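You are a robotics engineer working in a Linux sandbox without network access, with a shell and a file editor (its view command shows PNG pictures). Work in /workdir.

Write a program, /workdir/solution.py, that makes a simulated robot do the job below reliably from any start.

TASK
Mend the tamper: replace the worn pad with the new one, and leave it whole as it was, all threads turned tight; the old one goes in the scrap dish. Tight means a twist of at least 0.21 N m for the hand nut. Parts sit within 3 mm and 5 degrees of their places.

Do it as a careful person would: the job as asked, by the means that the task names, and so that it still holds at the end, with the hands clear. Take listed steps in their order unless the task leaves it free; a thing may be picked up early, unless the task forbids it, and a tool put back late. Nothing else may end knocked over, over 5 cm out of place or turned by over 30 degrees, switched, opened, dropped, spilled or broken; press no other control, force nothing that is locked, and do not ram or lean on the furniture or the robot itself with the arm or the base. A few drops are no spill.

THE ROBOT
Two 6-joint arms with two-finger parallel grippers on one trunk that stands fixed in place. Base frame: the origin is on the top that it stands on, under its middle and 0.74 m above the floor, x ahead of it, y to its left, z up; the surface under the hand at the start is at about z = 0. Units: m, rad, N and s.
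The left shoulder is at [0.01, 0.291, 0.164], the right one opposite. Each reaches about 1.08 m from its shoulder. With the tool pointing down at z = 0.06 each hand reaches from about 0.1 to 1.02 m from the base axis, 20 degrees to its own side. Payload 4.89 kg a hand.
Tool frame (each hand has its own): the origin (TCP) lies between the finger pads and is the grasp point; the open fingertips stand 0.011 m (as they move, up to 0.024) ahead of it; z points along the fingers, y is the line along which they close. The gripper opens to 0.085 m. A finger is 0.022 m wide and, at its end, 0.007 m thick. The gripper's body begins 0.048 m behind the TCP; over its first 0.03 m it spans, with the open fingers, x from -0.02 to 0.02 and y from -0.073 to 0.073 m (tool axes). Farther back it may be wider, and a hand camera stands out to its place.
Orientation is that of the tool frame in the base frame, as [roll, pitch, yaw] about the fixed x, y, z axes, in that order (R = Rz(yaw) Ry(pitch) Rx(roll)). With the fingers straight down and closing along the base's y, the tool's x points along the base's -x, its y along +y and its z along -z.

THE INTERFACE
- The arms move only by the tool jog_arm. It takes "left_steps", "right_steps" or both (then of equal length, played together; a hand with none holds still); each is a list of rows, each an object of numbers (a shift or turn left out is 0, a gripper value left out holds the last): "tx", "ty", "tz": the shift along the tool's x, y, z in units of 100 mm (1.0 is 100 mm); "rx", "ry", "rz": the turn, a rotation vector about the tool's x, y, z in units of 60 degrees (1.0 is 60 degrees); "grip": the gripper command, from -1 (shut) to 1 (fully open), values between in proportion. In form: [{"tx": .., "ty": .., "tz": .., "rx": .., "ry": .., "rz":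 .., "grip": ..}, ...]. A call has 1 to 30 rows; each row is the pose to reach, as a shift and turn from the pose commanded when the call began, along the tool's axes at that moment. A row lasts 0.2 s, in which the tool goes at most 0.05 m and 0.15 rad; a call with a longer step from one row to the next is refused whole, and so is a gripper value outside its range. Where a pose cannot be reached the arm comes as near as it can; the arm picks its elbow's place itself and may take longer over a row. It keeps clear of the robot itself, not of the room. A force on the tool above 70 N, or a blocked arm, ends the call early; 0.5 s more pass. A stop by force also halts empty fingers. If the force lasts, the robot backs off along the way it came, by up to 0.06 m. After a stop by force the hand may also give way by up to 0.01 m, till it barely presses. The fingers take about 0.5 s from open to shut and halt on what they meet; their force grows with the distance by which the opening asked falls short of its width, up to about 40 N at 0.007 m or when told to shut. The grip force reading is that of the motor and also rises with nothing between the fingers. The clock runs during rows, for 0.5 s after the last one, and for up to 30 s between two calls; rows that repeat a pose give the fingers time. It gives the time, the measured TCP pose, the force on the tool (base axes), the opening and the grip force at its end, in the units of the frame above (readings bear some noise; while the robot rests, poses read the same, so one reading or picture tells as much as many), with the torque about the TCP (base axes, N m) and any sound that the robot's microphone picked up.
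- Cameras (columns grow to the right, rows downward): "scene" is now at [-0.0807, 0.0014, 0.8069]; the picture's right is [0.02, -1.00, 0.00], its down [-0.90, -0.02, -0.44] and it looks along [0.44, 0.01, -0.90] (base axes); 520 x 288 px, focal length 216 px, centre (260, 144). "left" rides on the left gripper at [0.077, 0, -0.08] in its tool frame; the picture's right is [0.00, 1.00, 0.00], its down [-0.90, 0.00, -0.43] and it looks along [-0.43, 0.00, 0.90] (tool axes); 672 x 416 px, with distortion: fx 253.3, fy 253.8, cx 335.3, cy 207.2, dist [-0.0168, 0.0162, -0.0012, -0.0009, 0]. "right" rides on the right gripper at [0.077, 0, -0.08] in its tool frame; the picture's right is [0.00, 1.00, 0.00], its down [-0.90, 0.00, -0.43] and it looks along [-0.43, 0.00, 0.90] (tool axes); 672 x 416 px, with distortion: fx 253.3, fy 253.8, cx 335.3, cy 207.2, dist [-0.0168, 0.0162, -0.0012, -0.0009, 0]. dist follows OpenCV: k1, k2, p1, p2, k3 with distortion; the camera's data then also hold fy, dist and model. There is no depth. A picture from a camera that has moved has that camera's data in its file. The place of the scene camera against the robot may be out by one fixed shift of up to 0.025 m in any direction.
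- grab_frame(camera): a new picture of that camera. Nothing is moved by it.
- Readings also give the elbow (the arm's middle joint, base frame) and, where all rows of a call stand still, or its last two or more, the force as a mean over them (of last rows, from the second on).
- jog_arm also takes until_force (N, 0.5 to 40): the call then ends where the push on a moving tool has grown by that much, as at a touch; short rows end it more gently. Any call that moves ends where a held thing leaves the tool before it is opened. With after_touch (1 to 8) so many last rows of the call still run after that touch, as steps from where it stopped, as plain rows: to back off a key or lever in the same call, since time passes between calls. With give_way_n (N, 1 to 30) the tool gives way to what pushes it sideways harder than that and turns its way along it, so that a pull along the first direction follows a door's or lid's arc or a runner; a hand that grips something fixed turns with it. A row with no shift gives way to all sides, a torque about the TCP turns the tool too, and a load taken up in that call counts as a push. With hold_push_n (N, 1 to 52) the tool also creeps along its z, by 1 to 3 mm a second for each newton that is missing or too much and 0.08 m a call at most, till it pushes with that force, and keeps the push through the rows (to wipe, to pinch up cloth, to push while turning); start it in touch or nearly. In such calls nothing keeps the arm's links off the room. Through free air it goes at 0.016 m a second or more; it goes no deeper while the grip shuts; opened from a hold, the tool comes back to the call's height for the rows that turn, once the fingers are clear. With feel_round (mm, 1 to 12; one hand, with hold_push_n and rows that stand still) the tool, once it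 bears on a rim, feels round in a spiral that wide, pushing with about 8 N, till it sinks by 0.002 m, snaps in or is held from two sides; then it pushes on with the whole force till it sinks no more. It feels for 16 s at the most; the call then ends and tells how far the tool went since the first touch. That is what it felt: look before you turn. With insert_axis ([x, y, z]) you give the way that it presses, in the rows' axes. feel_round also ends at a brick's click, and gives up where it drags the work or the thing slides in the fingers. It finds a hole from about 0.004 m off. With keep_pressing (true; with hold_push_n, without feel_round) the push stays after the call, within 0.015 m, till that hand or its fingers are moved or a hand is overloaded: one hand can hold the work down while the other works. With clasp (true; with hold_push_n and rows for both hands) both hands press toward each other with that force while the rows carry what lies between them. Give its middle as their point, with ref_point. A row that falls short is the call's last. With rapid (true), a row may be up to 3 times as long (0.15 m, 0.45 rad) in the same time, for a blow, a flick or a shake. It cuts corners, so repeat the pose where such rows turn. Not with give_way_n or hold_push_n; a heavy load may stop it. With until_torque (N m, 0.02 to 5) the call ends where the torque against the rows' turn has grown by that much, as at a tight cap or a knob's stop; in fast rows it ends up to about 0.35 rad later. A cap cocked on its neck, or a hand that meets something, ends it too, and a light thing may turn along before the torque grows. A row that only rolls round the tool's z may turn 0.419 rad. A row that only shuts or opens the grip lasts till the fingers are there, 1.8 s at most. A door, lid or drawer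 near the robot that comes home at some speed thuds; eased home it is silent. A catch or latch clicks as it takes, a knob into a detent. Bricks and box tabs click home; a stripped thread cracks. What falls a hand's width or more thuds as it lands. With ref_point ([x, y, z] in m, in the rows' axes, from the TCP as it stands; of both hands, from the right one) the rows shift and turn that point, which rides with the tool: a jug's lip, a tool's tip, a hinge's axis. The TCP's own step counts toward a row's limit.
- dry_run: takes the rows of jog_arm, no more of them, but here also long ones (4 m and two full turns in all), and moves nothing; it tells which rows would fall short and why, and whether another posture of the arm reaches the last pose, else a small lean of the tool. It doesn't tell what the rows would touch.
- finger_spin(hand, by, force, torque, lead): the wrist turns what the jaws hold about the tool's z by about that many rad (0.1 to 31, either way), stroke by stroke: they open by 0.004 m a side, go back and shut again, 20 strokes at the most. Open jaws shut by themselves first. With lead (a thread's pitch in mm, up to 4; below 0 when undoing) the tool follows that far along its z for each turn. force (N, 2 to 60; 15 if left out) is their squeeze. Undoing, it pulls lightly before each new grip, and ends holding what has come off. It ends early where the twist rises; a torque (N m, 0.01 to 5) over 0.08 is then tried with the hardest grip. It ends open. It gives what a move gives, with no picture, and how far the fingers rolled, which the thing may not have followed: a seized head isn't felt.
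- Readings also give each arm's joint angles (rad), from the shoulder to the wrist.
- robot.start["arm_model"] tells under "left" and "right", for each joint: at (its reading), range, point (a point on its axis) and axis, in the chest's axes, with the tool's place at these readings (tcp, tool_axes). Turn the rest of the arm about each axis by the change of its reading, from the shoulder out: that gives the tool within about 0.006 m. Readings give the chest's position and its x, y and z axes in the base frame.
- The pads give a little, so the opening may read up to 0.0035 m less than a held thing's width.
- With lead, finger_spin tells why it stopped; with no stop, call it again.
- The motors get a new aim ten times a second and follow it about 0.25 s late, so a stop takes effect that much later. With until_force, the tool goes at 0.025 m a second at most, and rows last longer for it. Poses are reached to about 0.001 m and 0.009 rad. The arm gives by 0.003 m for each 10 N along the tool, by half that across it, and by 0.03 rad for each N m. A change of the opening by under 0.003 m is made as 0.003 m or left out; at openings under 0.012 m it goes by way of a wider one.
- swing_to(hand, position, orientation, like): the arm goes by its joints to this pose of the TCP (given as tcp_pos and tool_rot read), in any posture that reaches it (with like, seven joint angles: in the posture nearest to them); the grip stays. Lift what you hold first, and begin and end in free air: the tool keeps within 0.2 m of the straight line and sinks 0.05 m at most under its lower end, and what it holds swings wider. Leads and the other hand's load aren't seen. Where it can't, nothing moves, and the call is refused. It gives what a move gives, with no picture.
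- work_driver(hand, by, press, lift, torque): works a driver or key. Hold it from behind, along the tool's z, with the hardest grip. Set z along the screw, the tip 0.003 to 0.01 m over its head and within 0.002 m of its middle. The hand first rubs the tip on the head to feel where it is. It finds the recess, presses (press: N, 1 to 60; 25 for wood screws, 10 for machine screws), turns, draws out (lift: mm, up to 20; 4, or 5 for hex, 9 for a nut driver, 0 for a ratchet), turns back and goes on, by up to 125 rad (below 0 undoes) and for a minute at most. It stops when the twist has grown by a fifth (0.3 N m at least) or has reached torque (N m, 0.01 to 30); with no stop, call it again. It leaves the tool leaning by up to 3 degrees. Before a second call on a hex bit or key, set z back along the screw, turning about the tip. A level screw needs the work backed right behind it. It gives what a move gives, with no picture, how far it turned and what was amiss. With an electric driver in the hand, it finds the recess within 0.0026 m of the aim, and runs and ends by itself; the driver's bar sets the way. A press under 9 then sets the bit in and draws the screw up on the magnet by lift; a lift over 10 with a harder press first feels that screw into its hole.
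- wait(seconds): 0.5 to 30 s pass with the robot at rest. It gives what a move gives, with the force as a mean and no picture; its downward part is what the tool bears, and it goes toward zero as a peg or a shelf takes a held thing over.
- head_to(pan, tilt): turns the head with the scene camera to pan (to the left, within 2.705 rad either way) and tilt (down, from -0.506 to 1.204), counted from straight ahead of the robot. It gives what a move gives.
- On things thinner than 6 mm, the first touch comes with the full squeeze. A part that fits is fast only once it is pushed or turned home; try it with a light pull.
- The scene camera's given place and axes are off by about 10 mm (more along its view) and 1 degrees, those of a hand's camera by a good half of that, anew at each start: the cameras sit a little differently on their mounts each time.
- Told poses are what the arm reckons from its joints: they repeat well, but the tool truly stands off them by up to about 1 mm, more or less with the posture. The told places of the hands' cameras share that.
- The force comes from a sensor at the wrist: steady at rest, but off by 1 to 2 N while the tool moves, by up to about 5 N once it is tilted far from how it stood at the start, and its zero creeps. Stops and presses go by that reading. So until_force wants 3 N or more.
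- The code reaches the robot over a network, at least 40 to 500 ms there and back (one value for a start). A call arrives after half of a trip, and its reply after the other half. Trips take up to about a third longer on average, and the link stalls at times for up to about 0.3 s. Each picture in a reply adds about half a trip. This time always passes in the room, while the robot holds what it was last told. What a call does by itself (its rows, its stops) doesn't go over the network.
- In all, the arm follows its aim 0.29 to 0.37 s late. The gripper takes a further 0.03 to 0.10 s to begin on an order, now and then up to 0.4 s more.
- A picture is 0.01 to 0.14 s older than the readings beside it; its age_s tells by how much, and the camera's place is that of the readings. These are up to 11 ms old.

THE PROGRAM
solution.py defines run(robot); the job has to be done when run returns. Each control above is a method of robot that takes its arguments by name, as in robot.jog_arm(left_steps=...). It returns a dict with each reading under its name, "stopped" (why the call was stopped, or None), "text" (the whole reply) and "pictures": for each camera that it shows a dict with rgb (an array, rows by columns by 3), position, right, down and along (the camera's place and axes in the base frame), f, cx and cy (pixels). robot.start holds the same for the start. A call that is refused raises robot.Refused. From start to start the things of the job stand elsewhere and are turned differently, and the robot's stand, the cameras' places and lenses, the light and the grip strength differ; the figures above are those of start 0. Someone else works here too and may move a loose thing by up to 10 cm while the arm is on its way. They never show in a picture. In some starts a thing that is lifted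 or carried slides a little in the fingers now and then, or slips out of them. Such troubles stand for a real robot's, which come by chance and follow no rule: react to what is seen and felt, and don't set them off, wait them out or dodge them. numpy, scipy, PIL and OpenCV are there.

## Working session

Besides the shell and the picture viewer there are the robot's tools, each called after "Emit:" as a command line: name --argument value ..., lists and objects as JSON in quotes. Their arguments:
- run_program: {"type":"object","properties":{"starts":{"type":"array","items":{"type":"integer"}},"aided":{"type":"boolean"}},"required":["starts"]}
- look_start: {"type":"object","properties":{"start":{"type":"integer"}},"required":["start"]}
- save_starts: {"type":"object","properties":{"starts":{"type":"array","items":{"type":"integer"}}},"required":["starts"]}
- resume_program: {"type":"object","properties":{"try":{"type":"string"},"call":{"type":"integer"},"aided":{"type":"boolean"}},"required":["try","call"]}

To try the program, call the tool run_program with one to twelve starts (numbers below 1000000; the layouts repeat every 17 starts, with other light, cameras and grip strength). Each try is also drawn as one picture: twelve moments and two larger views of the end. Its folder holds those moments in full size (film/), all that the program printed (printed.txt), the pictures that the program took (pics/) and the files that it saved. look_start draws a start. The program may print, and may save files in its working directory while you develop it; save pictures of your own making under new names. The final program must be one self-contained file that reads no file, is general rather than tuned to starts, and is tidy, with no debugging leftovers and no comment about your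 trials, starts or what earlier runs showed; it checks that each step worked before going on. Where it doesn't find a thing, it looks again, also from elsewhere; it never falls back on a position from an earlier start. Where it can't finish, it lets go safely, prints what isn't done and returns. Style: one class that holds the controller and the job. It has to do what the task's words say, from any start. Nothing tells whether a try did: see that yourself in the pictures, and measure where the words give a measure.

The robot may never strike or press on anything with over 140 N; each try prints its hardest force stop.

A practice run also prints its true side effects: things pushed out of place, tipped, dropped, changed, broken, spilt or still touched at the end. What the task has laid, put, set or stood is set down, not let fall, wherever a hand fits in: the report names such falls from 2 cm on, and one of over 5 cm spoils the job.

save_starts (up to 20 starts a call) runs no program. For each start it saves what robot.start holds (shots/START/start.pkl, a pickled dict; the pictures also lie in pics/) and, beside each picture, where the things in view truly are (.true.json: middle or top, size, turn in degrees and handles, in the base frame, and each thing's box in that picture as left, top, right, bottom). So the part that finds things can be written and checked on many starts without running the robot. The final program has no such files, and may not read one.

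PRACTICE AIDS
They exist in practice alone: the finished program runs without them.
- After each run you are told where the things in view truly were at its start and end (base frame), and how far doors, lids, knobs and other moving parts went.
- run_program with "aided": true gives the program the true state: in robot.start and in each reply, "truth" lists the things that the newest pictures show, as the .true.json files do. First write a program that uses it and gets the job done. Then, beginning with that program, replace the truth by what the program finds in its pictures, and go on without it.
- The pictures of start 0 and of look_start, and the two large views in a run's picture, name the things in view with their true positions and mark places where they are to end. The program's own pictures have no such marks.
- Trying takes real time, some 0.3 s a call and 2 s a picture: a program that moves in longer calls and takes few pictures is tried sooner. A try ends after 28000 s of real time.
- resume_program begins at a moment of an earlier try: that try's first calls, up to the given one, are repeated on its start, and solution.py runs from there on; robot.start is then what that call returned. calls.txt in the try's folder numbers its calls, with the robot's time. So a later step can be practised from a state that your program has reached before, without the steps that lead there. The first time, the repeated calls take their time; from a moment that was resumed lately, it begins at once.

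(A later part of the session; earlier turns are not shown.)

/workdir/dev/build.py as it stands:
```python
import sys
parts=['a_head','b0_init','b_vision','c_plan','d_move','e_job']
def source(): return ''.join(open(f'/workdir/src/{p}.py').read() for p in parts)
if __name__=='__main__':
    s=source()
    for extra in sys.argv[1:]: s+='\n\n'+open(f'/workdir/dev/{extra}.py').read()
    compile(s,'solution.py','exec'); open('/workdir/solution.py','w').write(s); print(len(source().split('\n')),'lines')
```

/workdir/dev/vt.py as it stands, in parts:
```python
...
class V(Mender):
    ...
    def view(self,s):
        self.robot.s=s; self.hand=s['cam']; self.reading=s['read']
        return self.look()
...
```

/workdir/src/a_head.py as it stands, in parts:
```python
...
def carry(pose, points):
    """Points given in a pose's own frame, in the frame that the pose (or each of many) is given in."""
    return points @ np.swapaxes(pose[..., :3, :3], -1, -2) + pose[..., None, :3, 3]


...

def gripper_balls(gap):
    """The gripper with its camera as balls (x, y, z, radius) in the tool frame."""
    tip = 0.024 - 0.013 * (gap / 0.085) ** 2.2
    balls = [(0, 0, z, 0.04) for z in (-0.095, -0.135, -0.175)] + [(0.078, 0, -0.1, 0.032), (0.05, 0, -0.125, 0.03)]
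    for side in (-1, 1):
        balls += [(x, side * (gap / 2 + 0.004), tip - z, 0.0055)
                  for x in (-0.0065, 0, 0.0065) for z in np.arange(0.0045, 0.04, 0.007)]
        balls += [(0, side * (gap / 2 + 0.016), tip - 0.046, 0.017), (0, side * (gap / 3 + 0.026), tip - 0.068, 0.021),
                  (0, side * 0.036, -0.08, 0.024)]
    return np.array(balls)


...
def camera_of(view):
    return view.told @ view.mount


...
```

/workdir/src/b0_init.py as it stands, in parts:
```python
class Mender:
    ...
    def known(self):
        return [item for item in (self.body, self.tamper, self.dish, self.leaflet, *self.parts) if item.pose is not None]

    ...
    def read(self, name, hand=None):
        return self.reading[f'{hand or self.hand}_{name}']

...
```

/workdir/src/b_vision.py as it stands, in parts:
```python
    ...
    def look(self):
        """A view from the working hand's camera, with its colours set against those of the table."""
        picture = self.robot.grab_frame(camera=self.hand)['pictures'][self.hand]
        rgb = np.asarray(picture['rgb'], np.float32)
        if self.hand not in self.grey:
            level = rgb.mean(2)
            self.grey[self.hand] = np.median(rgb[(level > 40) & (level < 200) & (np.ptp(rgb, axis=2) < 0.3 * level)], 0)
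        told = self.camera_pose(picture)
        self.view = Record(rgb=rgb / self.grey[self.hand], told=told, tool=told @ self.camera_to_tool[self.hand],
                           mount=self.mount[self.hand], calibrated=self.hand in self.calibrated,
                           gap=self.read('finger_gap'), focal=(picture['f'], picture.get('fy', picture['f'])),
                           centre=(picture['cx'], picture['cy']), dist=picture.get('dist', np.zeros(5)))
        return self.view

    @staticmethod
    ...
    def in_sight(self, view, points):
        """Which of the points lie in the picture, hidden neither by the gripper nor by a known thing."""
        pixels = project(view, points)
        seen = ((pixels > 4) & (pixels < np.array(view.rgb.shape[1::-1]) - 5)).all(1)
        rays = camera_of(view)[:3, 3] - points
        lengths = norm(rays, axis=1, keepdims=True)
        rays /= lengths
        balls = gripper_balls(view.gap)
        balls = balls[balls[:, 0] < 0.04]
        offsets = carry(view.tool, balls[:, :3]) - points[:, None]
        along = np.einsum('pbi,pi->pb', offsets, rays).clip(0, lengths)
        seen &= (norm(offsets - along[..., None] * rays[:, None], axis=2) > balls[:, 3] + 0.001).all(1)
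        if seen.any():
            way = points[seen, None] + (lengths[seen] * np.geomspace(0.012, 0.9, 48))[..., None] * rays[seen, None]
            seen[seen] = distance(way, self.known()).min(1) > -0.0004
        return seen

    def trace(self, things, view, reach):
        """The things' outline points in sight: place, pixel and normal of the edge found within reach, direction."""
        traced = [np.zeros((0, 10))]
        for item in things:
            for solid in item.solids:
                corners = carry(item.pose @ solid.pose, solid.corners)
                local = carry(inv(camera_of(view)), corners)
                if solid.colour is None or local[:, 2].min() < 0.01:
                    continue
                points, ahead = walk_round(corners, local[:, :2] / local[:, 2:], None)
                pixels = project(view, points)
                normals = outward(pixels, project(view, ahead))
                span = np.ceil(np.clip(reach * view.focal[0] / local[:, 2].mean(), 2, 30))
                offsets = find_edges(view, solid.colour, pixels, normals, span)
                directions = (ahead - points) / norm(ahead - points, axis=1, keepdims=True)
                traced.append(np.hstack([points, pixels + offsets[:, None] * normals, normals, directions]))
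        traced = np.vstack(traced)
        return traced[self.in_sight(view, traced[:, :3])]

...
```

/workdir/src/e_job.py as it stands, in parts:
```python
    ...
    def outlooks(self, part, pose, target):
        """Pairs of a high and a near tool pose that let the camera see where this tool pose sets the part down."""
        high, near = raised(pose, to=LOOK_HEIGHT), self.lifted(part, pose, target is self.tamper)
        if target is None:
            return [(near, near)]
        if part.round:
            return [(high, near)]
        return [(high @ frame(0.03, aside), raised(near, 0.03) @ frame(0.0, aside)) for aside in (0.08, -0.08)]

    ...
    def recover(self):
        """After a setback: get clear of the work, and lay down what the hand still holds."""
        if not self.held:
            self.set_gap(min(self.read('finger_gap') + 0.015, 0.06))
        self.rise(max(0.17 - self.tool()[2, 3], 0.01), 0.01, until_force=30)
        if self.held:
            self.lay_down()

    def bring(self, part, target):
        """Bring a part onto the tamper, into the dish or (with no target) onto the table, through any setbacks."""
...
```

View /workdir/v/m.png

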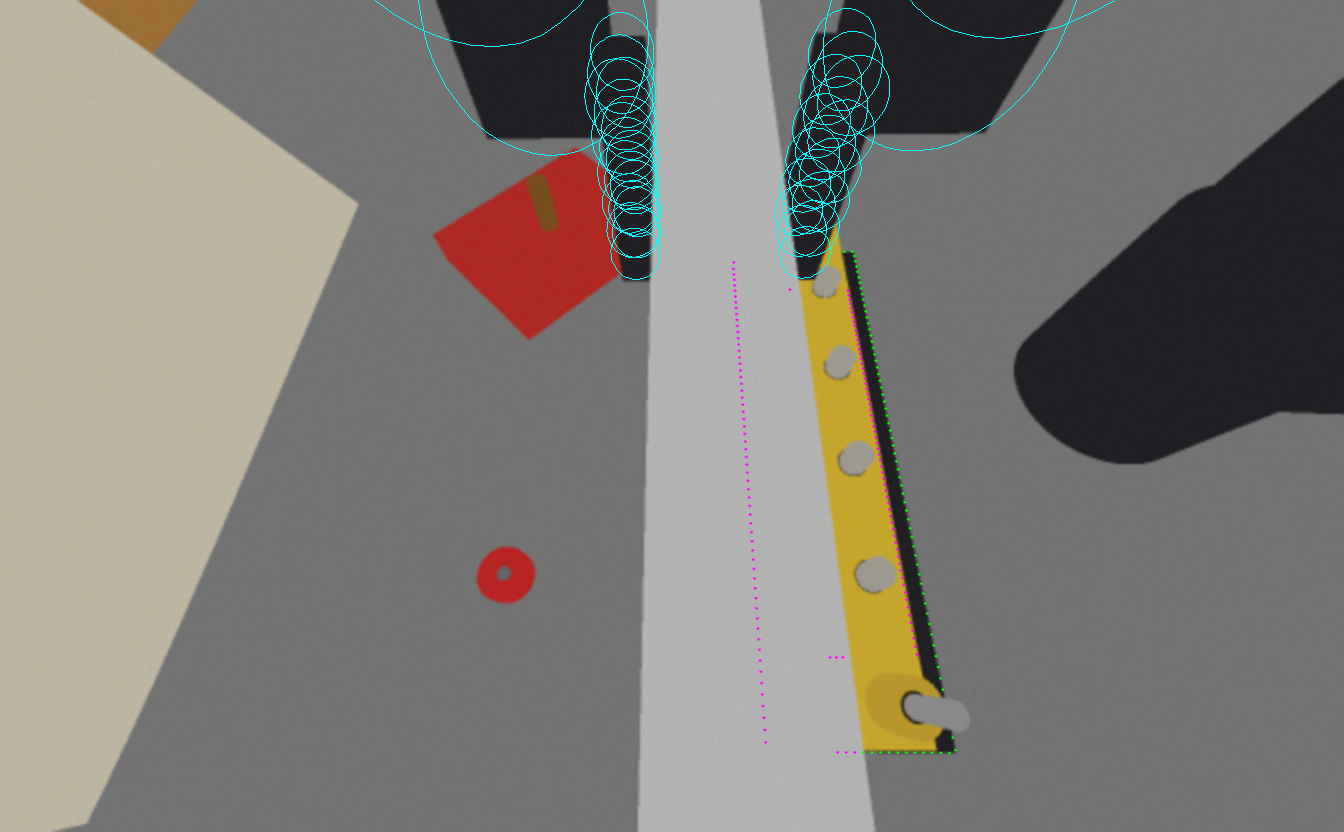

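```bash
cd /workdir && python3 - <<'EOF'
p='src/a_head.py'; s=open(p).read()
s=s.replace('''def gripper_balls(gap):''','''def hidden(points, eye, things):
    """Whether one of the things stands between each point and the eye."""
    result = np.zeros(len(points), bool)
    for item in things:
        for solid in item.solids:
            half = solid.half - 0.0004
            if half.min() < 0:
                continue
            back = inv(item.pose @ solid.pose)
            start = carry(back, points)
            way = carry(back, eye[None]) - start + 1e-12
            enter, leave = np.sort([(-half - start) / way, (half - start) / way], 0)
            if solid.round:
                square = (way[:, :2] ** 2).sum(1)
                nearest = -(way * start)[:, :2].sum(1) / square
                chord = np.sqrt((nearest ** 2 - ((start[:, :2] ** 2).sum(1) - half[0] ** 2) / square).clip(0))
                enter[:, 0], leave[:, 0] = nearest - chord, nearest + chord
            result |= enter.max(1).clip(0) < leave.min(1).clip(None, 1)
    return result


def gripper_balls(gap):''')
open(p,'w').write(s)
p='src/b_vision.py'; s=open(p).read()
a=s.index("        rays = camera_of(view)"); b=s.index("    def trace")
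s=s[:a]+'''        eye = camera_of(view)[:3, 3]
        rays = (points - eye) / norm(points - eye, axis=1, keepdims=True)
        balls = gripper_balls(view.gap)
        balls = balls[balls[:, 0] < 0.04]
        offsets = carry(view.tool, balls[:, :3]) - eye
        along = (rays @ offsets.T).clip(0, norm(points - eye, axis=1, keepdims=True))
        seen &= (norm(offsets - along[..., None] * rays[:, None], axis=2) > balls[:, 3] + 0.001).all(1)
        things = [Record(solids=item.solids, pose=view.tool @ view.grasp) if item is view.held else item
                  for item in self.known()]
        return seen & ~hidden(points, eye, things)

'''+s[b:]
open(p,'w').write(s)
EOF
grep -n "def has_slid" -A14 src/e_job.py | head -5
```

```text
83:    def has_slid(self, view):
84-        """Whether the view shows the held part well off its place in the fingers; if so, the new place is kept."""
85-        part = self.held
86-        part.pose = view.tool @ self.grasp
87-        quality = self.fit([part], [view], 0.01, (X, Y, Z, PITCH, YAW), view.tool @ frame(z=PINCH))
```

```bash
cd /workdir && python3 - <<'EOF'
p='src/b_vision.py'; s=open(p).read()
s=s.replace('''        things = [Record(solids=item.solids, pose=view.tool @ view.grasp) if item is view.held else item
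                  for item in self.known()]
''','''        things = [Record(solids=item.solids, pose=view.tool @ inv(self.view.tool) @ item.pose)
                  if item is self.held else item for item in self.known()]
''')
s=s.replace('''        return self.view
''','''        if self.held:
            self.held.pose = self.view.tool @ self.grasp
        return self.view
''')
open(p,'w').write(s)
p='src/e_job.py'; s=open(p).read()
s=s.replace("for aside in (0.08, -0.08)]","for aside in (0.1, -0.1)]")
open(p,'w').write(s)
EOF
(timeout 570 python3 dev/mock.py 13,7,0 > /tmp/m1.txt 2>&1 &) ; timeout 570 python3 dev/mock.py 9,12,6 2 > /tmp/m2.txt 2>&1; sleep 5; cat /tmp/m1.txt /tmp/m2.txt | grep LAY | cut -c1-400; python3 dev/build.py trace tail; grep refine /tmp/mock_13.log | awk '{for(i=1;i<=NF;i++) if($i=="->") printf "%s ",$(i+1)}'
```

```text
LAYOUT 13 OK sim 915 s, 375 calls, 77 pics, real 28 s setbacks []
LAYOUT 7 OK sim 899 s, 370 calls, 72 pics, real 27 s setbacks []
LAYOUT 0 OK sim 915 s, 375 calls, 74 pics, real 28 s setbacks []
LAYOUT 9 OK sim 1020 s, 456 calls, 76 pics, real 30 s setbacks []
LAYOUT 12 OK sim 937 s, 379 calls, 77 pics, real 30 s setbacks []
LAYOUT 6 OK sim 931 s, 377 calls, 77 pics, real 29 s setbacks []
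1119 lines
0.942 0.966 0.972 0.9784 0.9819 0.9696 0.988 0.992 0.994 0.9904 0.9913 0.9597 0.8899 0.948 0.9722 0.957 0.9809 0.92 0.9318 0.9091 0.9487 0.9623 0.9813 0.9333 0.9636 0.9464 0.9714 0.9661 0.9831 0.9226 0.9666 0.9286 0.9615 0.9718 0.9871 0.9565 0.9517 0.9134 0.9648 0.9 0.9461 0.9134 0.9647 0.9444 0.9759 0.9416 0.9598 0.8621 0.8667 0.9297 0.9702 0.9412 0.974 0.9296 0.9703 0.8462 0.9231 
```

Emit:
run_program --starts '[17,18,20,22,23,24,25,26,27,29,30,32]' --aided true

```text
start 17: the program ran to its end; ended at 1145 s after 592 calls; force stops 0; side effects: none; picture: runs/011_start17/film.png
truly, at the start (base frame, m): setting plate middle [0.267, 0.028, 0.059], turned -120.0 degrees; pad middle [0.309, 0.101, 0.046], turned -120.0 degrees; pad middle [0.281, 0.052, 0.046], turned -120.0 degrees; pad middle [0.138, 0.306, 0.031], turned 80.0 degrees; pad middle [0.226, -0.045, 0.046], turned -120.0 degrees; guide bar middle [0.267, 0.028, 0.058], turned -120.0 degrees; top bar middle [0.267, 0.028, 0.095], turned -120.0 degrees; spacer middle [0.334, 0.145, 0.076], turned -120.0 degrees; hand nut middle [0.334, 0.145, 0.11], turned -120.0 degrees; hand nut middle [0.2, -0.09, 0.11], turned -120.0 degrees; worn pad middle [0.254, 0.003, 0.046], turned -120.0 degrees; scrap dish top [0.259, -0.265, 0.004], turned -112.0 degrees; tamper leaflet middle [0.562, 0.147, 0.133], turned -104.0 degrees
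truly, at the end (base frame, m): setting plate middle [0.267, 0.027, 0.059], turned -120.0 degrees; pad middle [0.309, 0.1, 0.046], turned -120.0 degrees; pad middle [0.281, 0.052, 0.046], turned -120.0 degrees; pad middle [0.253, 0.003, 0.046], turned 20.0 degrees; pad middle [0.226, -0.046, 0.046], turned -120.0 degrees; guide bar middle [0.268, 0.027, 0.058], turned -120.0 degrees; top bar middle [0.267, 0.027, 0.095], turned -120.0 degrees; spacer middle [0.335, 0.145, 0.076], turned -118.0 degrees; hand nut middle [0.334, 0.145, 0.11], turned -35.0 degrees; hand nut middle [0.2, -0.09, 0.11], turned 105.0 degrees; worn pad middle [0.26, -0.266, 0.035], turned -142.0 degrees; scrap dish top [0.259, -0.265, 0.004], turned -112.0 degrees
The tamper is mended.
t=1145 1 setbacks

start 18: the program ran to its end; ended at 250 s after 179 calls; force stops 1, the hardest at 86 N; side effects: none; picture: runs/011_start18/film.png
truly, at the start (base frame, m): setting plate middle [0.267, 0.038, 0.059], turned -67.0 degrees; pad middle [0.233, 0.115, 0.046], turned -67.0 degrees; pad middle [0.255, 0.063, 0.046], turned -67.0 degrees; pad middle [0.31, 0.251, 0.031], turned 33.0 degrees; pad middle [0.3, -0.04, 0.046], turned -67.0 degrees; guide bar middle [0.267, 0.038, 0.058], turned -67.0 degrees; top bar middle [0.267, 0.038, 0.095], turned -67.0 degrees; spacer middle [0.32, -0.086, 0.076], turned -67.0 degrees; hand nut middle [0.213, 0.161, 0.11], turned -67.0 degrees; hand nut middle [0.32, -0.086, 0.11], turned -67.0 degrees; worn pad middle [0.278, 0.012, 0.046], turned -67.0 degrees; scrap dish top [0.357, -0.246, 0.004], turned -89.0 degrees; tamper leaflet middle [0.541, 0.189, 0.133], turned -92.0 degrees; scrap dish middle [0.357, -0.246,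 0.013], turned -89.0 degrees
truly, at the end (base frame, m): setting plate middle [0.331, 0.055, 0.059], turned -92.0 degrees; pad middle [0.334, 0.139, 0.046], turned -91.0 degrees; pad middle [0.332, 0.084, 0.046], turned -92.0 degrees; pad middle [0.31, 0.251, 0.031], turned 33.0 degrees; pad middle [0.328, -0.028, 0.046], turned -93.0 degrees; guide bar middle [0.331, 0.056, 0.058], turned -92.0 degrees; top bar middle [0.331, 0.056, 0.095], turned -92.0 degrees; spacer middle [0.336, 0.19, 0.076], turned -95.0 degrees; spacer middle [0.327, -0.08, 0.076], turned -93.0 degrees; hand nut middle [0.336, 0.19, 0.111], turned 152.0 degrees; hand nut middle [0.327, -0.079, 0.11], turned -89.0 degrees; worn pad middle [0.33, 0.028, 0.046], turned -92.0 degrees; scrap dish top [0.357, -0.246, 0.004], turned -89.0 degrees
Stopped: the hand nut is nowhere to be seen. Not done: take the tamper apart, put the worn pad in the scrap dish, fit the new pad, build the tamper up.
t=250 7 setbacks

start 20: the program ran to its end; ended at 684 s after 375 calls; force stops 0; side effects: th pad is still touched; picture: runs/011_start20/film.png
truly, at the start (base frame, m): setting plate middle [0.406, 0.088, 0.059], turned -91.0 degrees; pad middle [0.408, 0.172, 0.046], turned -91.0 degrees; pad middle [0.407, 0.116, 0.046], turned -91.0 degrees; pad middle [0.27, 0.17, 0.031], turned -134.0 degrees; pad middle [0.404, 0.004, 0.046], turned -91.0 degrees; guide bar middle [0.406, 0.088, 0.058], turned -91.0 degrees; top bar middle [0.406, 0.088, 0.095], turned -91.0 degrees; hand nut middle [0.409, 0.223, 0.11], turned -91.0 degrees; hand nut middle [0.403, -0.047, 0.11], turned -91.0 degrees; worn pad middle [0.406, 0.06, 0.046], turned -91.0 degrees; scrap dish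 top [0.265, -0.095, 0.004], turned -107.0 degrees; tamper leaflet middle [0.661, 0.188, 0.133], turned -92.0 degrees
truly, at the end (base frame, m): setting plate middle [0.406, 0.088, 0.059], turned -91.0 degrees; pad middle [0.408, 0.172, 0.046], turned -91.0 degrees; pad middle [0.406, 0.116, 0.046], turned -91.0 degrees; pad middle [0.299, 0.159, 0.08], turned 135.0 degrees; pad middle [0.404, 0.004, 0.046], turned -91.0 degrees; guide bar middle [0.165, 0.12, 0.006], turned -91.0 degrees; top bar middle [0.501, 0.144, 0.007], turned -91.0 degrees; spacer middle [0.308, 0.24, 0.012], turned -91.0 degrees; spacer middle [0.284, 0.048, 0.012], turned -91.0 degrees; hand nut middle [0.404, -0.146, 0.009], turned -18.0 degrees; worn pad middle [0.264, -0.096, 0.035], turned -108.0 degrees; scrap dish top [0.265, -0.095, 0.004], turned -107.0 degrees; scrap dish middle [0.265, -0.095, 0.013], turned -107.0 degrees; tamper leaflet middle [0.661, 0.188, 0.133], turned -92.0 degrees
Stopped: the new pad met something on its way down. Not done: fit the new pad, build the tamper up.
The hand could not be drawn back: the new pad met something on its way down.
t=684 8 setbacks

start 22: the program ran to its end; ended at 317 s after 191 calls; force stops 6, the hardest at 88 N; side effects: th yoke is still touched; th nut is still touched; picture: runs/011_start22/film.png
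truly, at the start (base frame, m): setting plate middle [0.334, 0.064, 0.059], turned -102.0 degrees; pad middle [0.352, 0.147, 0.046], turned -102.0 degrees; pad middle [0.34, 0.092, 0.046], turned -102.0 degrees; pad middle [0.339, 0.287, 0.031], turned -51.0 degrees; pad middle [0.317, -0.018, 0.046], turned -102.0 degrees; guide bar middle [0.334, 0.064, 0.058], turned -102.0 degrees; top bar middle [0.334, 0.064, 0.095], turned -102.0 degrees; hand nut middle [0.362, 0.196, 0.11], turned -102.0 degrees; hand nut middle [0.307, -0.068, 0.11], turned -102.0 degrees; worn pad middle [0.329, 0.037, 0.046], turned -102.0 degrees; scrap dish top [0.33, -0.231, 0.004], turned -57.0 degrees; tamper leaflet middle [0.6, -0.014, 0.133], turned -78.0 degrees; scrap dish middle [0.33, -0.231, 0.013], turned -57.0 degrees
truly, at the end (base frame, m): setting plate middle [0.398, 0.058, 0.059], turned -78.0 degrees; pad middle [0.38, 0.141, 0.046], turned -78.0 degrees; pad middle [0.392, 0.086, 0.046], turned -78.0 degrees; pad middle [0.339, 0.287, 0.031], turned -51.0 degrees; pad middle [0.416, -0.024, 0.046], turned -78.0 degrees; guide bar middle [0.398, 0.058, 0.058], turned -78.0 degrees; top bar middle [0.398, 0.059, 0.095], turned -78.0 degrees; spacer middle [0.37, 0.19, 0.076], turned -78.0 degrees; spacer middle [0.426, -0.073, 0.077], turned -78.0 degrees; hand nut middle [0.452, 0.288, 0.009], turned 26.0 degrees; hand nut middle [0.427, -0.074, 0.115], turned -68.0 degrees; worn pad middle [0.404, 0.031, 0.046], turned -78.0 degrees; scrap dish top [0.33, -0.231, 0.004], turned -57.0 degrees; tamper leaflet middle [0.6, -0.014, 0.133], turned -78.0 degrees; scrap dish middle [0.33, -0.231, 0.013], turned -57.0 degrees
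Stopped: stopped in row 4 (right hand): the force on the tool passed its limit at 74 N (the readings are from after the stop); the commanded pose is now the measured one. Not done: take the tamper apart, put the worn pad in the scrap dish, fit the new pad, build the tamper up.
The hand could not be drawn back: stopped in row 4 (right hand): the force on the tool passed its limit at 77 N (the readings are from after the stop); the commanded pose is now the measured one.
t=317 8 setbacks

start 23: the program ran to its end; ended at 568 s after 401 calls; force stops 0; side effects: th pad is still touched; picture: runs/011_start23/film.png
truly, at the start (base frame, m): setting plate middle [0.278, 0.18, 0.059], turned -55.0 degrees; pad middle [0.23, 0.249, 0.046], turned -55.0 degrees; pad middle [0.262, 0.203, 0.046], turned -55.0 degrees; pad middle [0.2, 0.447, 0.031], turned 5.0 degrees; pad middle [0.326, 0.111, 0.046], turned -55.0 degrees; guide bar middle [0.278, 0.18, 0.058], turned -55.0 degrees; top bar middle [0.278, 0.18, 0.095], turned -55.0 degrees; hand nut middle [0.201, 0.291, 0.11], turned -55.0 degrees; hand nut middle [0.355, 0.069, 0.11], turned -55.0 degrees; worn pad middle [0.294, 0.157, 0.046], turned -55.0 degrees; scrap dish top [0.121, -0.188, 0.004], turned -105.0 degrees; tamper leaflet middle [0.585, 0.047, 0.133], turned -94.0 degrees
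truly, at the end (base frame, m): setting plate middle [0.278, 0.18, 0.059], turned -55.0 degrees; pad middle [0.23, 0.249, 0.046], turned -55.0 degrees; pad middle [0.262, 0.203, 0.046], turned -55.0 degrees; pad middle [0.412, 0.354, 0.171], turned 15.0 degrees; pad middle [0.326, 0.111, 0.046], turned -55.0 degrees; guide bar middle [0.356, 0.265, 0.006], turned -55.0 degrees; top bar middle [0.188, 0.097, 0.007], turned -55.0 degrees; spacer middle [0.237, -0.1, 0.012], turned -84.0 degrees; spacer middle [0.332, -0.071, 0.012], turned -85.0 degrees; hand nut middle [0.165, -0.024, 0.009], turned 110.0 degrees; hand nut middle [0.403, -0.023, 0.009], turned 22.0 degrees; worn pad middle [0.121, -0.188, 0.035], turned -105.0 degrees; scrap dish top [0.121, -0.188, 0.004], turned -105.0 degrees; tamper leaflet middle [0.585, 0.047, 0.133], turned -94.0 degrees; guide bushes carton middle [0.645, 0.62, 0.03], turned -86.0 degrees
Stopped: no way to set the new pad down. Not done: fit the new pad, build the tamper up.
The hand could not be drawn back: no way to set the new pad down.
t=568 8 setbacks

start 24: the program ran to its end; ended at 558 s after 326 calls; force stops 0; side effects: th pad is still touched; picture: runs/011_start24/film.png
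truly, at the start (base frame, m): setting plate middle [0.278, 0.042, 0.059], turned -126.0 degrees; pad middle [0.328, 0.11, 0.046], turned -126.0 degrees; pad middle [0.295, 0.064, 0.046], turned -126.0 degrees; pad middle [0.222, 0.291, 0.031], turned -103.0 degrees; pad middle [0.228, -0.026, 0.046], turned -126.0 degrees; guide bar middle [0.278, 0.042, 0.058], turned -126.0 degrees; top bar middle [0.278, 0.042, 0.095], turned -126.0 degrees; hand nut middle [0.358, 0.151, 0.11], turned -126.0 degrees; hand nut middle [0.198, -0.067, 0.11], turned -126.0 degrees; worn pad middle [0.262, 0.019, 0.046], turned -126.0 degrees; scrap dish top [0.243, -0.215, 0.004], turned -77.0 degrees; tamper leaflet middle [0.579, -0.03, 0.133], turned -73.0 degrees
truly, at the end (base frame, m): setting plate middle [0.278, 0.042, 0.059], turned -126.0 degrees; pad middle [0.328, 0.11, 0.046], turned -126.0 degrees; pad middle [0.294, 0.065, 0.046], turned -126.0 degrees; pad middle [0.121, 0.143, 0.195], turned -154.0 degrees; pad middle [0.228, -0.026, 0.046], turned -126.0 degrees; guide bar middle [0.379, -0.119, 0.006], turned -96.0 degrees; top bar middle [0.189, 0.096, 0.007], turned -126.0 degrees; spacer middle [0.307, -0.097, 0.012], turned -126.0 degrees; hand nut middle [0.404, 0.24, 0.009], turned -49.0 degrees; hand nut middle [0.14, -0.122, 0.009], turned -54.0 degrees; worn pad middle [0.243, -0.214, 0.035], turned -136.0 degrees; scrap dish top [0.243, -0.215, 0.004], turned -77.0 degrees; scrap dish middle [0.243, -0.215, 0.013], turned -77.0 degrees
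Stopped: no way to set the new pad down. Not done: fit the new pad, build the tamper up.
The hand could not be drawn back: no way to set the new pad down.
t=558 8 setbacks

start 25: the program ran to its end; ended at 127 s after 79 calls; force stops 0; side effects: none; picture: runs/011_start25/film.png
truly, at the start (base frame, m): setting plate middle [0.262, 0.09, 0.059], turned -163.0 degrees; guide bar middle [0.262, 0.09, 0.058], turned -163.0 degrees; top bar middle [0.262, 0.09, 0.095], turned -163.0 degrees; spacer middle [0.391, 0.13, 0.076], turned -163.0 degrees; hand nut middle [0.391, 0.13, 0.11], turned -163.0 degrees; hand nut middle [0.133, 0.051, 0.11], turned -163.0 degrees; scrap dish top [0.223, -0.179, 0.004], turned -114.0 degrees; tamper leaflet middle [0.603, 0.14, 0.133], turned -81.0 degrees; guide bushes carton middle [0.695, 0.57, 0.03], turned -86.0 degrees
truly, at the end (base frame, m): setting plate middle [0.262, 0.09, 0.059], turned -163.0 degrees; pad middle [0.342, 0.115, 0.046], turned -163.0 degrees; pad middle [0.289, 0.098, 0.046], turned -163.0 degrees; pad middle [0.195, 0.409, 0.031], turned -46.0 degrees; pad middle [0.182, 0.066, 0.046], turned -163.0 degrees; guide bar middle [0.262, 0.09, 0.058], turned -163.0 degrees; top bar middle [0.262, 0.09, 0.095], turned -163.0 degrees; spacer middle [0.391, 0.13, 0.076], turned -163.0 degrees; spacer middle [0.133, 0.051, 0.076], turned -163.0 degrees; hand nut middle [0.391, 0.13, 0.11], turned -163.0 degrees; hand nut middle [0.133, 0.051, 0.11], turned -163.0 degrees; worn pad middle [0.235, 0.082, 0.046], turned -163.0 degrees; scrap dish top [0.223, -0.179, 0.004], turned -114.0 degrees
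Stopped: the right camera could not be calibrated. Not done: take the tamper apart, put the worn pad in the scrap dish, fit the new pad, build the tamper up.
t=126 1 setbacks

start 26: the program ran to its end; ended at 224 s after 154 calls; force stops 4, the hardest at 108 N; side effects: th yoke is still touched; th nut is still touched; picture: runs/011_start26/film.png
truly, at the start (base frame, m): setting plate middle [0.249, -0.04, 0.059], turned -26.0 degrees; pad middle [0.305, 0.108, 0.031], turned 91.0 degrees; pad middle [0.325, -0.076, 0.046], turned -26.0 degrees; guide bar middle [0.249, -0.04, 0.058], turned -26.0 degrees; top bar middle [0.249, -0.04, 0.095], turned -26.0 degrees; spacer middle [0.371, -0.098, 0.076], turned -26.0 degrees; hand nut middle [0.128, 0.019, 0.11], turned -26.0 degrees; hand nut middle [0.371, -0.098, 0.11], turned -26.0 degrees; worn pad middle [0.275, -0.052, 0.046], turned -26.0 degrees; scrap dish top [0.251, -0.349, 0.004], turned -94.0 degrees; tamper leaflet middle [0.601, -0.151, 0.133], turned -109.0 degrees
truly, at the end (base frame, m): setting plate middle [0.289, 0.052, 0.059], turned -65.0 degrees; pad middle [0.253, 0.129, 0.046], turned -65.0 degrees; pad middle [0.278, 0.078, 0.046], turned -64.0 degrees; pad middle [0.344, 0.124, 0.031], turned 85.0 degrees; pad middle [0.324, -0.024, 0.046], turned -67.0 degrees; guide bar middle [0.289, 0.053, 0.058], turned -65.0 degrees; top bar middle [0.289, 0.053, 0.095], turned -65.0 degrees; spacer middle [0.232, 0.175, 0.076], turned -67.0 degrees; spacer middle [0.347, -0.071, 0.076], turned -65.0 degrees; hand nut middle [0.232, 0.175, 0.112], turned 56.0 degrees; hand nut middle [0.346, -0.07, 0.11], turned -66.0 degrees; worn pad middle [0.301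, 0.027, 0.046], turned -64.0 degrees; scrap dish top [0.251, -0.349, 0.004], turned -94.0 degrees
Stopped: stopped in row 3 (right hand): the force on the tool passed its limit at 70 N (the readings are from after the stop); the commanded pose is now the measured one. Not done: take the tamper apart, put the worn pad in the scrap dish, fit the new pad, build the tamper up.
The hand could not be drawn back: the arm fell short of its aim.
t=224 8 setbacks

start 27: the program ran to its end; ended at 585 s after 325 calls; force stops 0; side effects: th pad is still touched; picture: runs/011_start27/film.png
truly, at the start (base frame, m): setting plate middle [0.389, 0.162, 0.059], turned -80.0 degrees; pad middle [0.374, 0.245, 0.046], turned -80.0 degrees; pad middle [0.384, 0.189, 0.046], turned -80.0 degrees; pad middle [0.188, 0.074, 0.031], turned -142.0 degrees; pad middle [0.403, 0.079, 0.046], turned -80.0 degrees; guide bar middle [0.389, 0.162, 0.058], turned -80.0 degrees; top bar middle [0.389, 0.162, 0.095], turned -80.0 degrees; spacer middle [0.412, 0.029, 0.076], turned -80.0 degrees; hand nut middle [0.366, 0.295, 0.11], turned -80.0 degrees; hand nut middle [0.412, 0.029, 0.11], turned -80.0 degrees; worn pad middle [0.393, 0.134, 0.046], turned -80.0 degrees; scrap dish top [0.193, -0.201, 0.004], turned -58.0 degrees; tamper leaflet middle [0.592, 0.122, 0.133], turned -95.0 degrees; guide bushes carton middle [0.695, 0.62, 0.03], turned -86.0 degrees
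truly, at the end (base frame, m): setting plate middle [0.388, 0.162, 0.059], turned -80.0 degrees; pad middle [0.374, 0.244, 0.046], turned -80.0 degrees; pad middle [0.2, 0.093, 0.191], turned -123.0 degrees; guide bar middle [0.379, 0.408, 0.006], turned 10.0 degrees; top bar middle [0.285, 0.097, 0.007], turned -80.0 degrees; hand nut middle [0.452, 0.335, 0.009], turned 45.0 degrees; hand nut middle [0.405, -0.071, 0.009], turned -10.0 degrees; worn pad middle [0.193, -0.201, 0.035], turned -121.0 degrees; scrap dish top [0.193, -0.201, 0.004], turned -58.0 degrees; scrap dish middle [0.193, -0.201, 0.013], turned -58.0 degrees; tamper leaflet middle [0.592, 0.122, 0.133], turned -95.0 degrees
Stopped: no way to set the new pad down. Not done: fit the new pad, build the tamper up.
The hand could not be drawn back: no way to set the new pad down.
t=585 8 setbacks

start 29: the program ran to its end; ended at 568 s after 367 calls; force stops 0; side effects: th pad is still touched; picture: runs/011_start29/film.png
truly, at the start (base frame, m): setting plate middle [0.402, 0.114, 0.059], turned -73.0 degrees; pad middle [0.378, 0.195, 0.046], turned -73.0 degrees; pad middle [0.394, 0.141, 0.046], turned -73.0 degrees; pad middle [0.244, 0.389, 0.031], turned -34.0 degrees; pad middle [0.426, 0.034, 0.046], turned -73.0 degrees; guide bar middle [0.402, 0.114, 0.058], turned -73.0 degrees; top bar middle [0.402, 0.114, 0.095], turned -73.0 degrees; hand nut middle [0.364, 0.244, 0.11], turned -73.0 degrees; hand nut middle [0.441, -0.015, 0.11], turned -73.0 degrees; worn pad middle [0.41, 0.087, 0.046], turned -73.0 degrees; scrap dish top [0.217, 0.155, 0.004], turned 92.0 degrees; tamper leaflet middle [0.624, 0.203, 0.133], turned -87.0 degrees
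truly, at the end (base frame, m): setting plate middle [0.402, 0.114, 0.059], turned -73.0 degrees; pad middle [0.378, 0.195, 0.046], turned -73.0 degrees; pad middle [0.394, 0.141, 0.046], turned -73.0 degrees; pad middle [0.507, -0.161, 0.18], turned 26.0 degrees; pad middle [0.426, 0.034, 0.046], turned -73.0 degrees; guide bar middle [0.236, -0.121, 0.006], turned -73.0 degrees; top bar middle [0.332, -0.12, 0.007], turned -74.0 degrees; hand nut middle [0.428, -0.121, 0.009], turned -1.0 degrees; worn pad middle [0.218, 0.156, 0.035], turned -89.0 degrees; scrap dish top [0.217, 0.155, 0.004], turned 92.0 degrees; tamper leaflet middle [0.624, 0.203, 0.133], turned -87.0 degrees
Stopped: no way to set the new pad down. Not done: fit the new pad, build the tamper up.
The hand could not be drawn back: no way to set the new pad down.
t=568 8 setbacks

start 30: the program ran to its end; ended at 675 s after 400 calls; force stops 0; side effects: none; picture: runs/011_start30/film.png
truly, at the start (base frame, m): setting plate middle [0.197, 0.059, 0.059], turned -87.0 degrees; pad middle [0.193, 0.143, 0.046], turned -87.0 degrees; pad middle [0.195, 0.087, 0.046], turned -87.0 degrees; pad middle [0.383, 0.362, 0.031], turned -167.0 degrees; pad middle [0.2, -0.025, 0.046], turned -87.0 degrees; guide bar middle [0.197, 0.059, 0.058], turned -87.0 degrees; top bar middle [0.197, 0.059, 0.095], turned -87.0 degrees; hand nut middle [0.19, 0.194, 0.11], turned -87.0 degrees; hand nut middle [0.203, -0.076, 0.11], turned -87.0 degrees; worn pad middle [0.198, 0.031, 0.046], turned -87.0 degrees; scrap dish top [0.392, -0.11, 0.004], turned 47.0 degrees; tamper leaflet middle [0.664, 0.057, 0.133], turned -89.0 degrees; scrap dish middle [0.392, -0.11, 0.013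], turned 47.0 degrees
truly, at the end (base frame, m): setting plate middle [0.196, 0.059, 0.059], turned -87.0 degrees; pad middle [0.192, 0.143, 0.046], turned -87.0 degrees; pad middle [0.195, 0.087, 0.046], turned -87.0 degrees; pad middle [0.383, 0.362, 0.031], turned -167.0 degrees; pad middle [0.2, -0.025, 0.046], turned -87.0 degrees; guide bar middle [0.196, 0.059, 0.058], turned -87.0 degrees; top bar middle [0.308, 0.095, 0.007], turned -87.0 degrees; spacer middle [0.302, 0.121, 0.026], turned -77.0 degrees; spacer middle [0.202, -0.076, 0.076], turned -87.0 degrees; hand nut middle [0.38, 0.145, 0.009], turned 118.0 degrees; hand nut middle [0.236, -0.168, 0.009], turned -13.0 degrees; worn pad middle [0.197, 0.031, 0.046], turned -87.0 degrees; scrap dish top [0.392, -0.11, 0.004], turned 47.0 degrees
Stopped: the spacer is nowhere to be seen. Not done: take the tamper apart, put the worn pad in the scrap dish, fit the new pad, build the tamper up.
t=675 7 setbacks

start 32: the program ran to its end; ended at 590 s after 329 calls; force stops 0; side effects: th pad is still touched; picture: runs/011_start32/film.png
truly, at the start (base frame, m): setting plate middle [0.263, 0.018, 0.059], turned -130.0 degrees; pad middle [0.317, 0.082, 0.046], turned -130.0 degrees; pad middle [0.281, 0.039, 0.046], turned -130.0 degrees; pad middle [0.271, 0.246, 0.031], turned -52.0 degrees; pad middle [0.208, -0.046, 0.046], turned -130.0 degrees; guide bar middle [0.263, 0.018, 0.058], turned -130.0 degrees; top bar middle [0.263, 0.018, 0.095], turned -130.0 degrees; spacer middle [0.35, 0.121, 0.076], turned -130.0 degrees; hand nut middle [0.35, 0.121, 0.11], turned -130.0 degrees; hand nut middle [0.175, -0.085, 0.11], turned -130.0 degrees; worn pad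 middle [0.244, -0.004, 0.046], turned -130.0 degrees; scrap dish top [0.238, -0.269, 0.004], turned -79.0 degrees; tamper leaflet middle [0.576, 0.036, 0.133], turned -106.0 degrees; scrap dish middle [0.238, -0.269, 0.013], turned -79.0 degrees
truly, at the end (base frame, m): setting plate middle [0.263, 0.018, 0.059], turned -130.0 degrees; pad middle [0.317, 0.082, 0.046], turned -130.0 degrees; pad middle [0.281, 0.039, 0.046], turned -130.0 degrees; pad middle [0.12, 0.15, 0.185], turned -76.0 degrees; pad middle [0.208, -0.046, 0.046], turned -130.0 degrees; guide bar middle [0.189, 0.073, 0.006], turned -130.0 degrees; top bar middle [0.332, -0.049, 0.007], turned -130.0 degrees; spacer middle [0.452, 0.12, 0.012], turned -130.0 degrees; spacer middle [0.116, -0.145, 0.012], turned -130.0 degrees; hand nut middle [0.428, 0.194, 0.009], turned -26.0 degrees; hand nut middle [0.356, -0.168, 0.009], turned -55.0 degrees; worn pad middle [0.239, -0.269, 0.035], turned 161.0 degrees; scrap dish top [0.238, -0.269, 0.004], turned -79.0 degrees
Stopped: no way to set the new pad down. Not done: fit the new pad, build the tamper up.
The hand could not be drawn back: no way to set the new pad down.
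t=590 8 setbacks
```

```bash
cd /workdir
for k in 17 18 20 22 23 24 25 26 27 29 30 32; do echo "== $k"; grep '!!' runs/011_start$k/log.txt | cut -c1-150 | head -4; done; grep -B25 -m1 '!!' runs/011_start18/log.txt | cut -c1-230
```

```text
== 17
 942.5   !! pick(hand nut, tamper) RuntimeError('the fingers did not close on the hand nut')
== 18
 126.9    !! lift(hand nut) RuntimeError('the hand nut sticks')
 131.5      !! approach(<generator object Mender) RuntimeError('stopped in row 6 (right hand): the force on the tool passed its limit at 86 N (the rea
 134.0    !! rise(0.0372, 0.01, until_force=30) RuntimeError('the hand nut slipped out of the fingers')
 170.0     !! find(hand nut, [view]) RuntimeError('the hand nut is nowhere to be seen')
== 20
 597.7    !! carry_to(tamper) RuntimeError('the new pad slid in the fingers')
 611.3    !! lay_down() RuntimeError('the new pad met something on its way down')
 625.3    !! lay_down() RuntimeError('the new pad met something on its way down')
 637.6    !! lay_down() RuntimeError('the new pad met something on its way down')
== 22
 289.1    !! lift(hand nut) RuntimeError('the hand nut sticks')
 293.7      !! approach(<generator object Mender) RuntimeError('stopped in row 6 (right hand): the force on the tool passed its limit at 70 N (the rea
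 298.3      !! approach(<generator object Mender) RuntimeError('stopped in row 4 (right hand): the force on the tool passed its limit at 88 N (the rea
 302.9      !! approach(<generator object Mender) RuntimeError('stopped in row 4 (right hand): the force on the tool passed its limit at 81 N (the rea
== 23
 518.4    !! carry_to(tamper) RuntimeError('the new pad slid in the fingers')
 546.4    !! carry_to(tamper) RuntimeError('the new pad slid in the fingers')
 554.5    !! lay_down() RuntimeError('the new pad met something on its way down')
 561.0     !! carry_to(None) RuntimeError('no way to set the new pad down')
== 24
 537.3    !! carry_to(tamper) RuntimeError('the new pad slid in the fingers')
 547.2     !! carry_to(None) RuntimeError('no way to set the new pad down')
 552.3     !! carry_to(None) RuntimeError('no way to set the new pad down')
 553.8     !! carry_to(None) RuntimeError('no way to set the new pad down')
== 25
 120.5   !! calibrate(view) RuntimeError('the right camera could not be calibrated')
== 26
 197.2    !! lift(hand nut) RuntimeError('the hand nut sticks')
 202.1      !! approach(<generator object Mender) RuntimeError('stopped in row 7 (right hand): the force on the tool passed its limit at 108 N (the re
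 206.4      !! approach(<generator object Mender) RuntimeError('stopped in row 4 (right hand): the force on the tool passed its limit at 70 N (the rea
 211.1      !! approach(<generator object Mender) RuntimeError('stopped in row 4 (right hand): the force on the tool passed its limit at 72 N (the rea
== 27
 568.9    !! carry_to(tamper) RuntimeError('the new pad slid in the fingers')
 573.8     !! carry_to(None) RuntimeError('no way to set the new pad down')
 578.5     !! carry_to(None) RuntimeError('no way to set the new pad down')
 580.1     !! carry_to(None) RuntimeError('no way to set the new pad down')
== 29
 516.3    !! carry_to(tamper) RuntimeError('the new pad slid in the fingers')
 554.0    !! carry_to(tamper) RuntimeError('the new pad slid in the fingers')
 559.7     !! carry_to(None) RuntimeError('no way to set the new pad down')
 563.6     !! carry_to(None) RuntimeError('no way to set the new pad down')
== 30
 438.9     !! approach(<generator object Mender) RuntimeError('the spacer slipped out of the fingers')
 485.5     !! find(spacer, [view]) RuntimeError('the spacer is nowhere to be seen')
 531.8     !! find(spacer, [view]) RuntimeError('the spacer is nowhere to be seen')
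 578.1     !! find(spacer, [view]) RuntimeError('the spacer is nowhere to be seen')
== 32
 561.9    !! carry_to(tamper) RuntimeError('the new pad slid in the fingers')
 571.3     !! move(<0.1361 0.1410 0.0388 h-158.7 t46.6>) RuntimeError('the arm fell short of its aim')
 579.4     !! carry_to(None) RuntimeError('no way to set the new pad down')
 584.9     !! carry_to(None) RuntimeError('no way to set the new pad down')
  97.7   reach_for(hand nut, <function Mender.unscrew)
  97.7    approach(<generator object Mender)
  97.7     in_reach([21]) -> False 
  97.7     in_reach([17]) -> False 
  97.7     in_reach([17]) -> False 
  97.7     in_reach([19]) -> False 
  97.7     park()
 105.2     in_reach([45]) -> False 
 105.2     park()
 106.5     in_reach([31]) -> False 
 106.5     in_reach([31]) -> True 
 111.6    .. -> [12] right <0.2165 0.1626 0.2384 h100.4 t0.3> F [0.3, -0.6, 0.1] T 0.01 g 0.0852
 112.9    set_gap(0.048) -> None right <0.2166 0.1625 0.2385 h100.4 t0.2> F [0.0, -0.7, 0.1] T 0.0 g 0.0484
 112.9    LOOK 23 call 87 
 112.9    refine(tamper, [view]) -> 0.8289 <0.2666 0.0388 0.0000 h-66.5 t0.0>
 114.6    move(<0.2128 0.1627 0.1620 h101.0 t0.0>) -> False right <0.2126 0.1621 0.1615 h100.9 t0.2> F [-0.3, -0.7, 0.5] T -0.01 g 0.0484
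 114.6    LOOK 24 call 89 
 114.6    refine(tamper, [view view], 0.002) -> 0.7481 <0.2668 0.0389 0.0000 h-66.5 t0.0>
 116.2    settle(<0.2129 0.1627 0.1620 h101.1 t0.0>) -> None right <0.2128 0.1630 0.1617 h100.9 t0.2> F [-0.3, -0.6, 0.5] T -0.02 g 0.0484
 118.5    rise(-0.0337, 0.01, until_force=8) -> False right <0.2118 0.1633 0.1278 h100.9 t0.2> F [-0.1, -0.3, 0.4] T 0.01 g 0.0484
 119.7   set_gap(0) -> None right <0.2129 0.1632 0.1284 h100.8 t0.3> F [3.3, 1.4, 0.6] T 0.01 g 0.0292
 122.9   roll(-4.18, -0.0008316, 0.41) -> False right <0.2146 0.1608 0.1292 h-19.3 t0.6> F [5.0, -6.8, 1.4] T -0.02 g 0.0292
 125.2   holds_fast() -> False right <0.2145 0.1608 0.1292 h-19.3 t0.6> F [7.6, -8.1, 1.5] T -0.01 g 0.0292
 125.2   lift(hand nut)
 126.9    rise(0.0328, 0.01, until_force=25) -> True right <0.2114 0.1603 0.1287 h-19.0 t0.9> F [-2.5, 4.6, -4.6] T -0.04 g 0.0292
 126.9    !! lift(hand nut) RuntimeError('the hand nut sticks')
```

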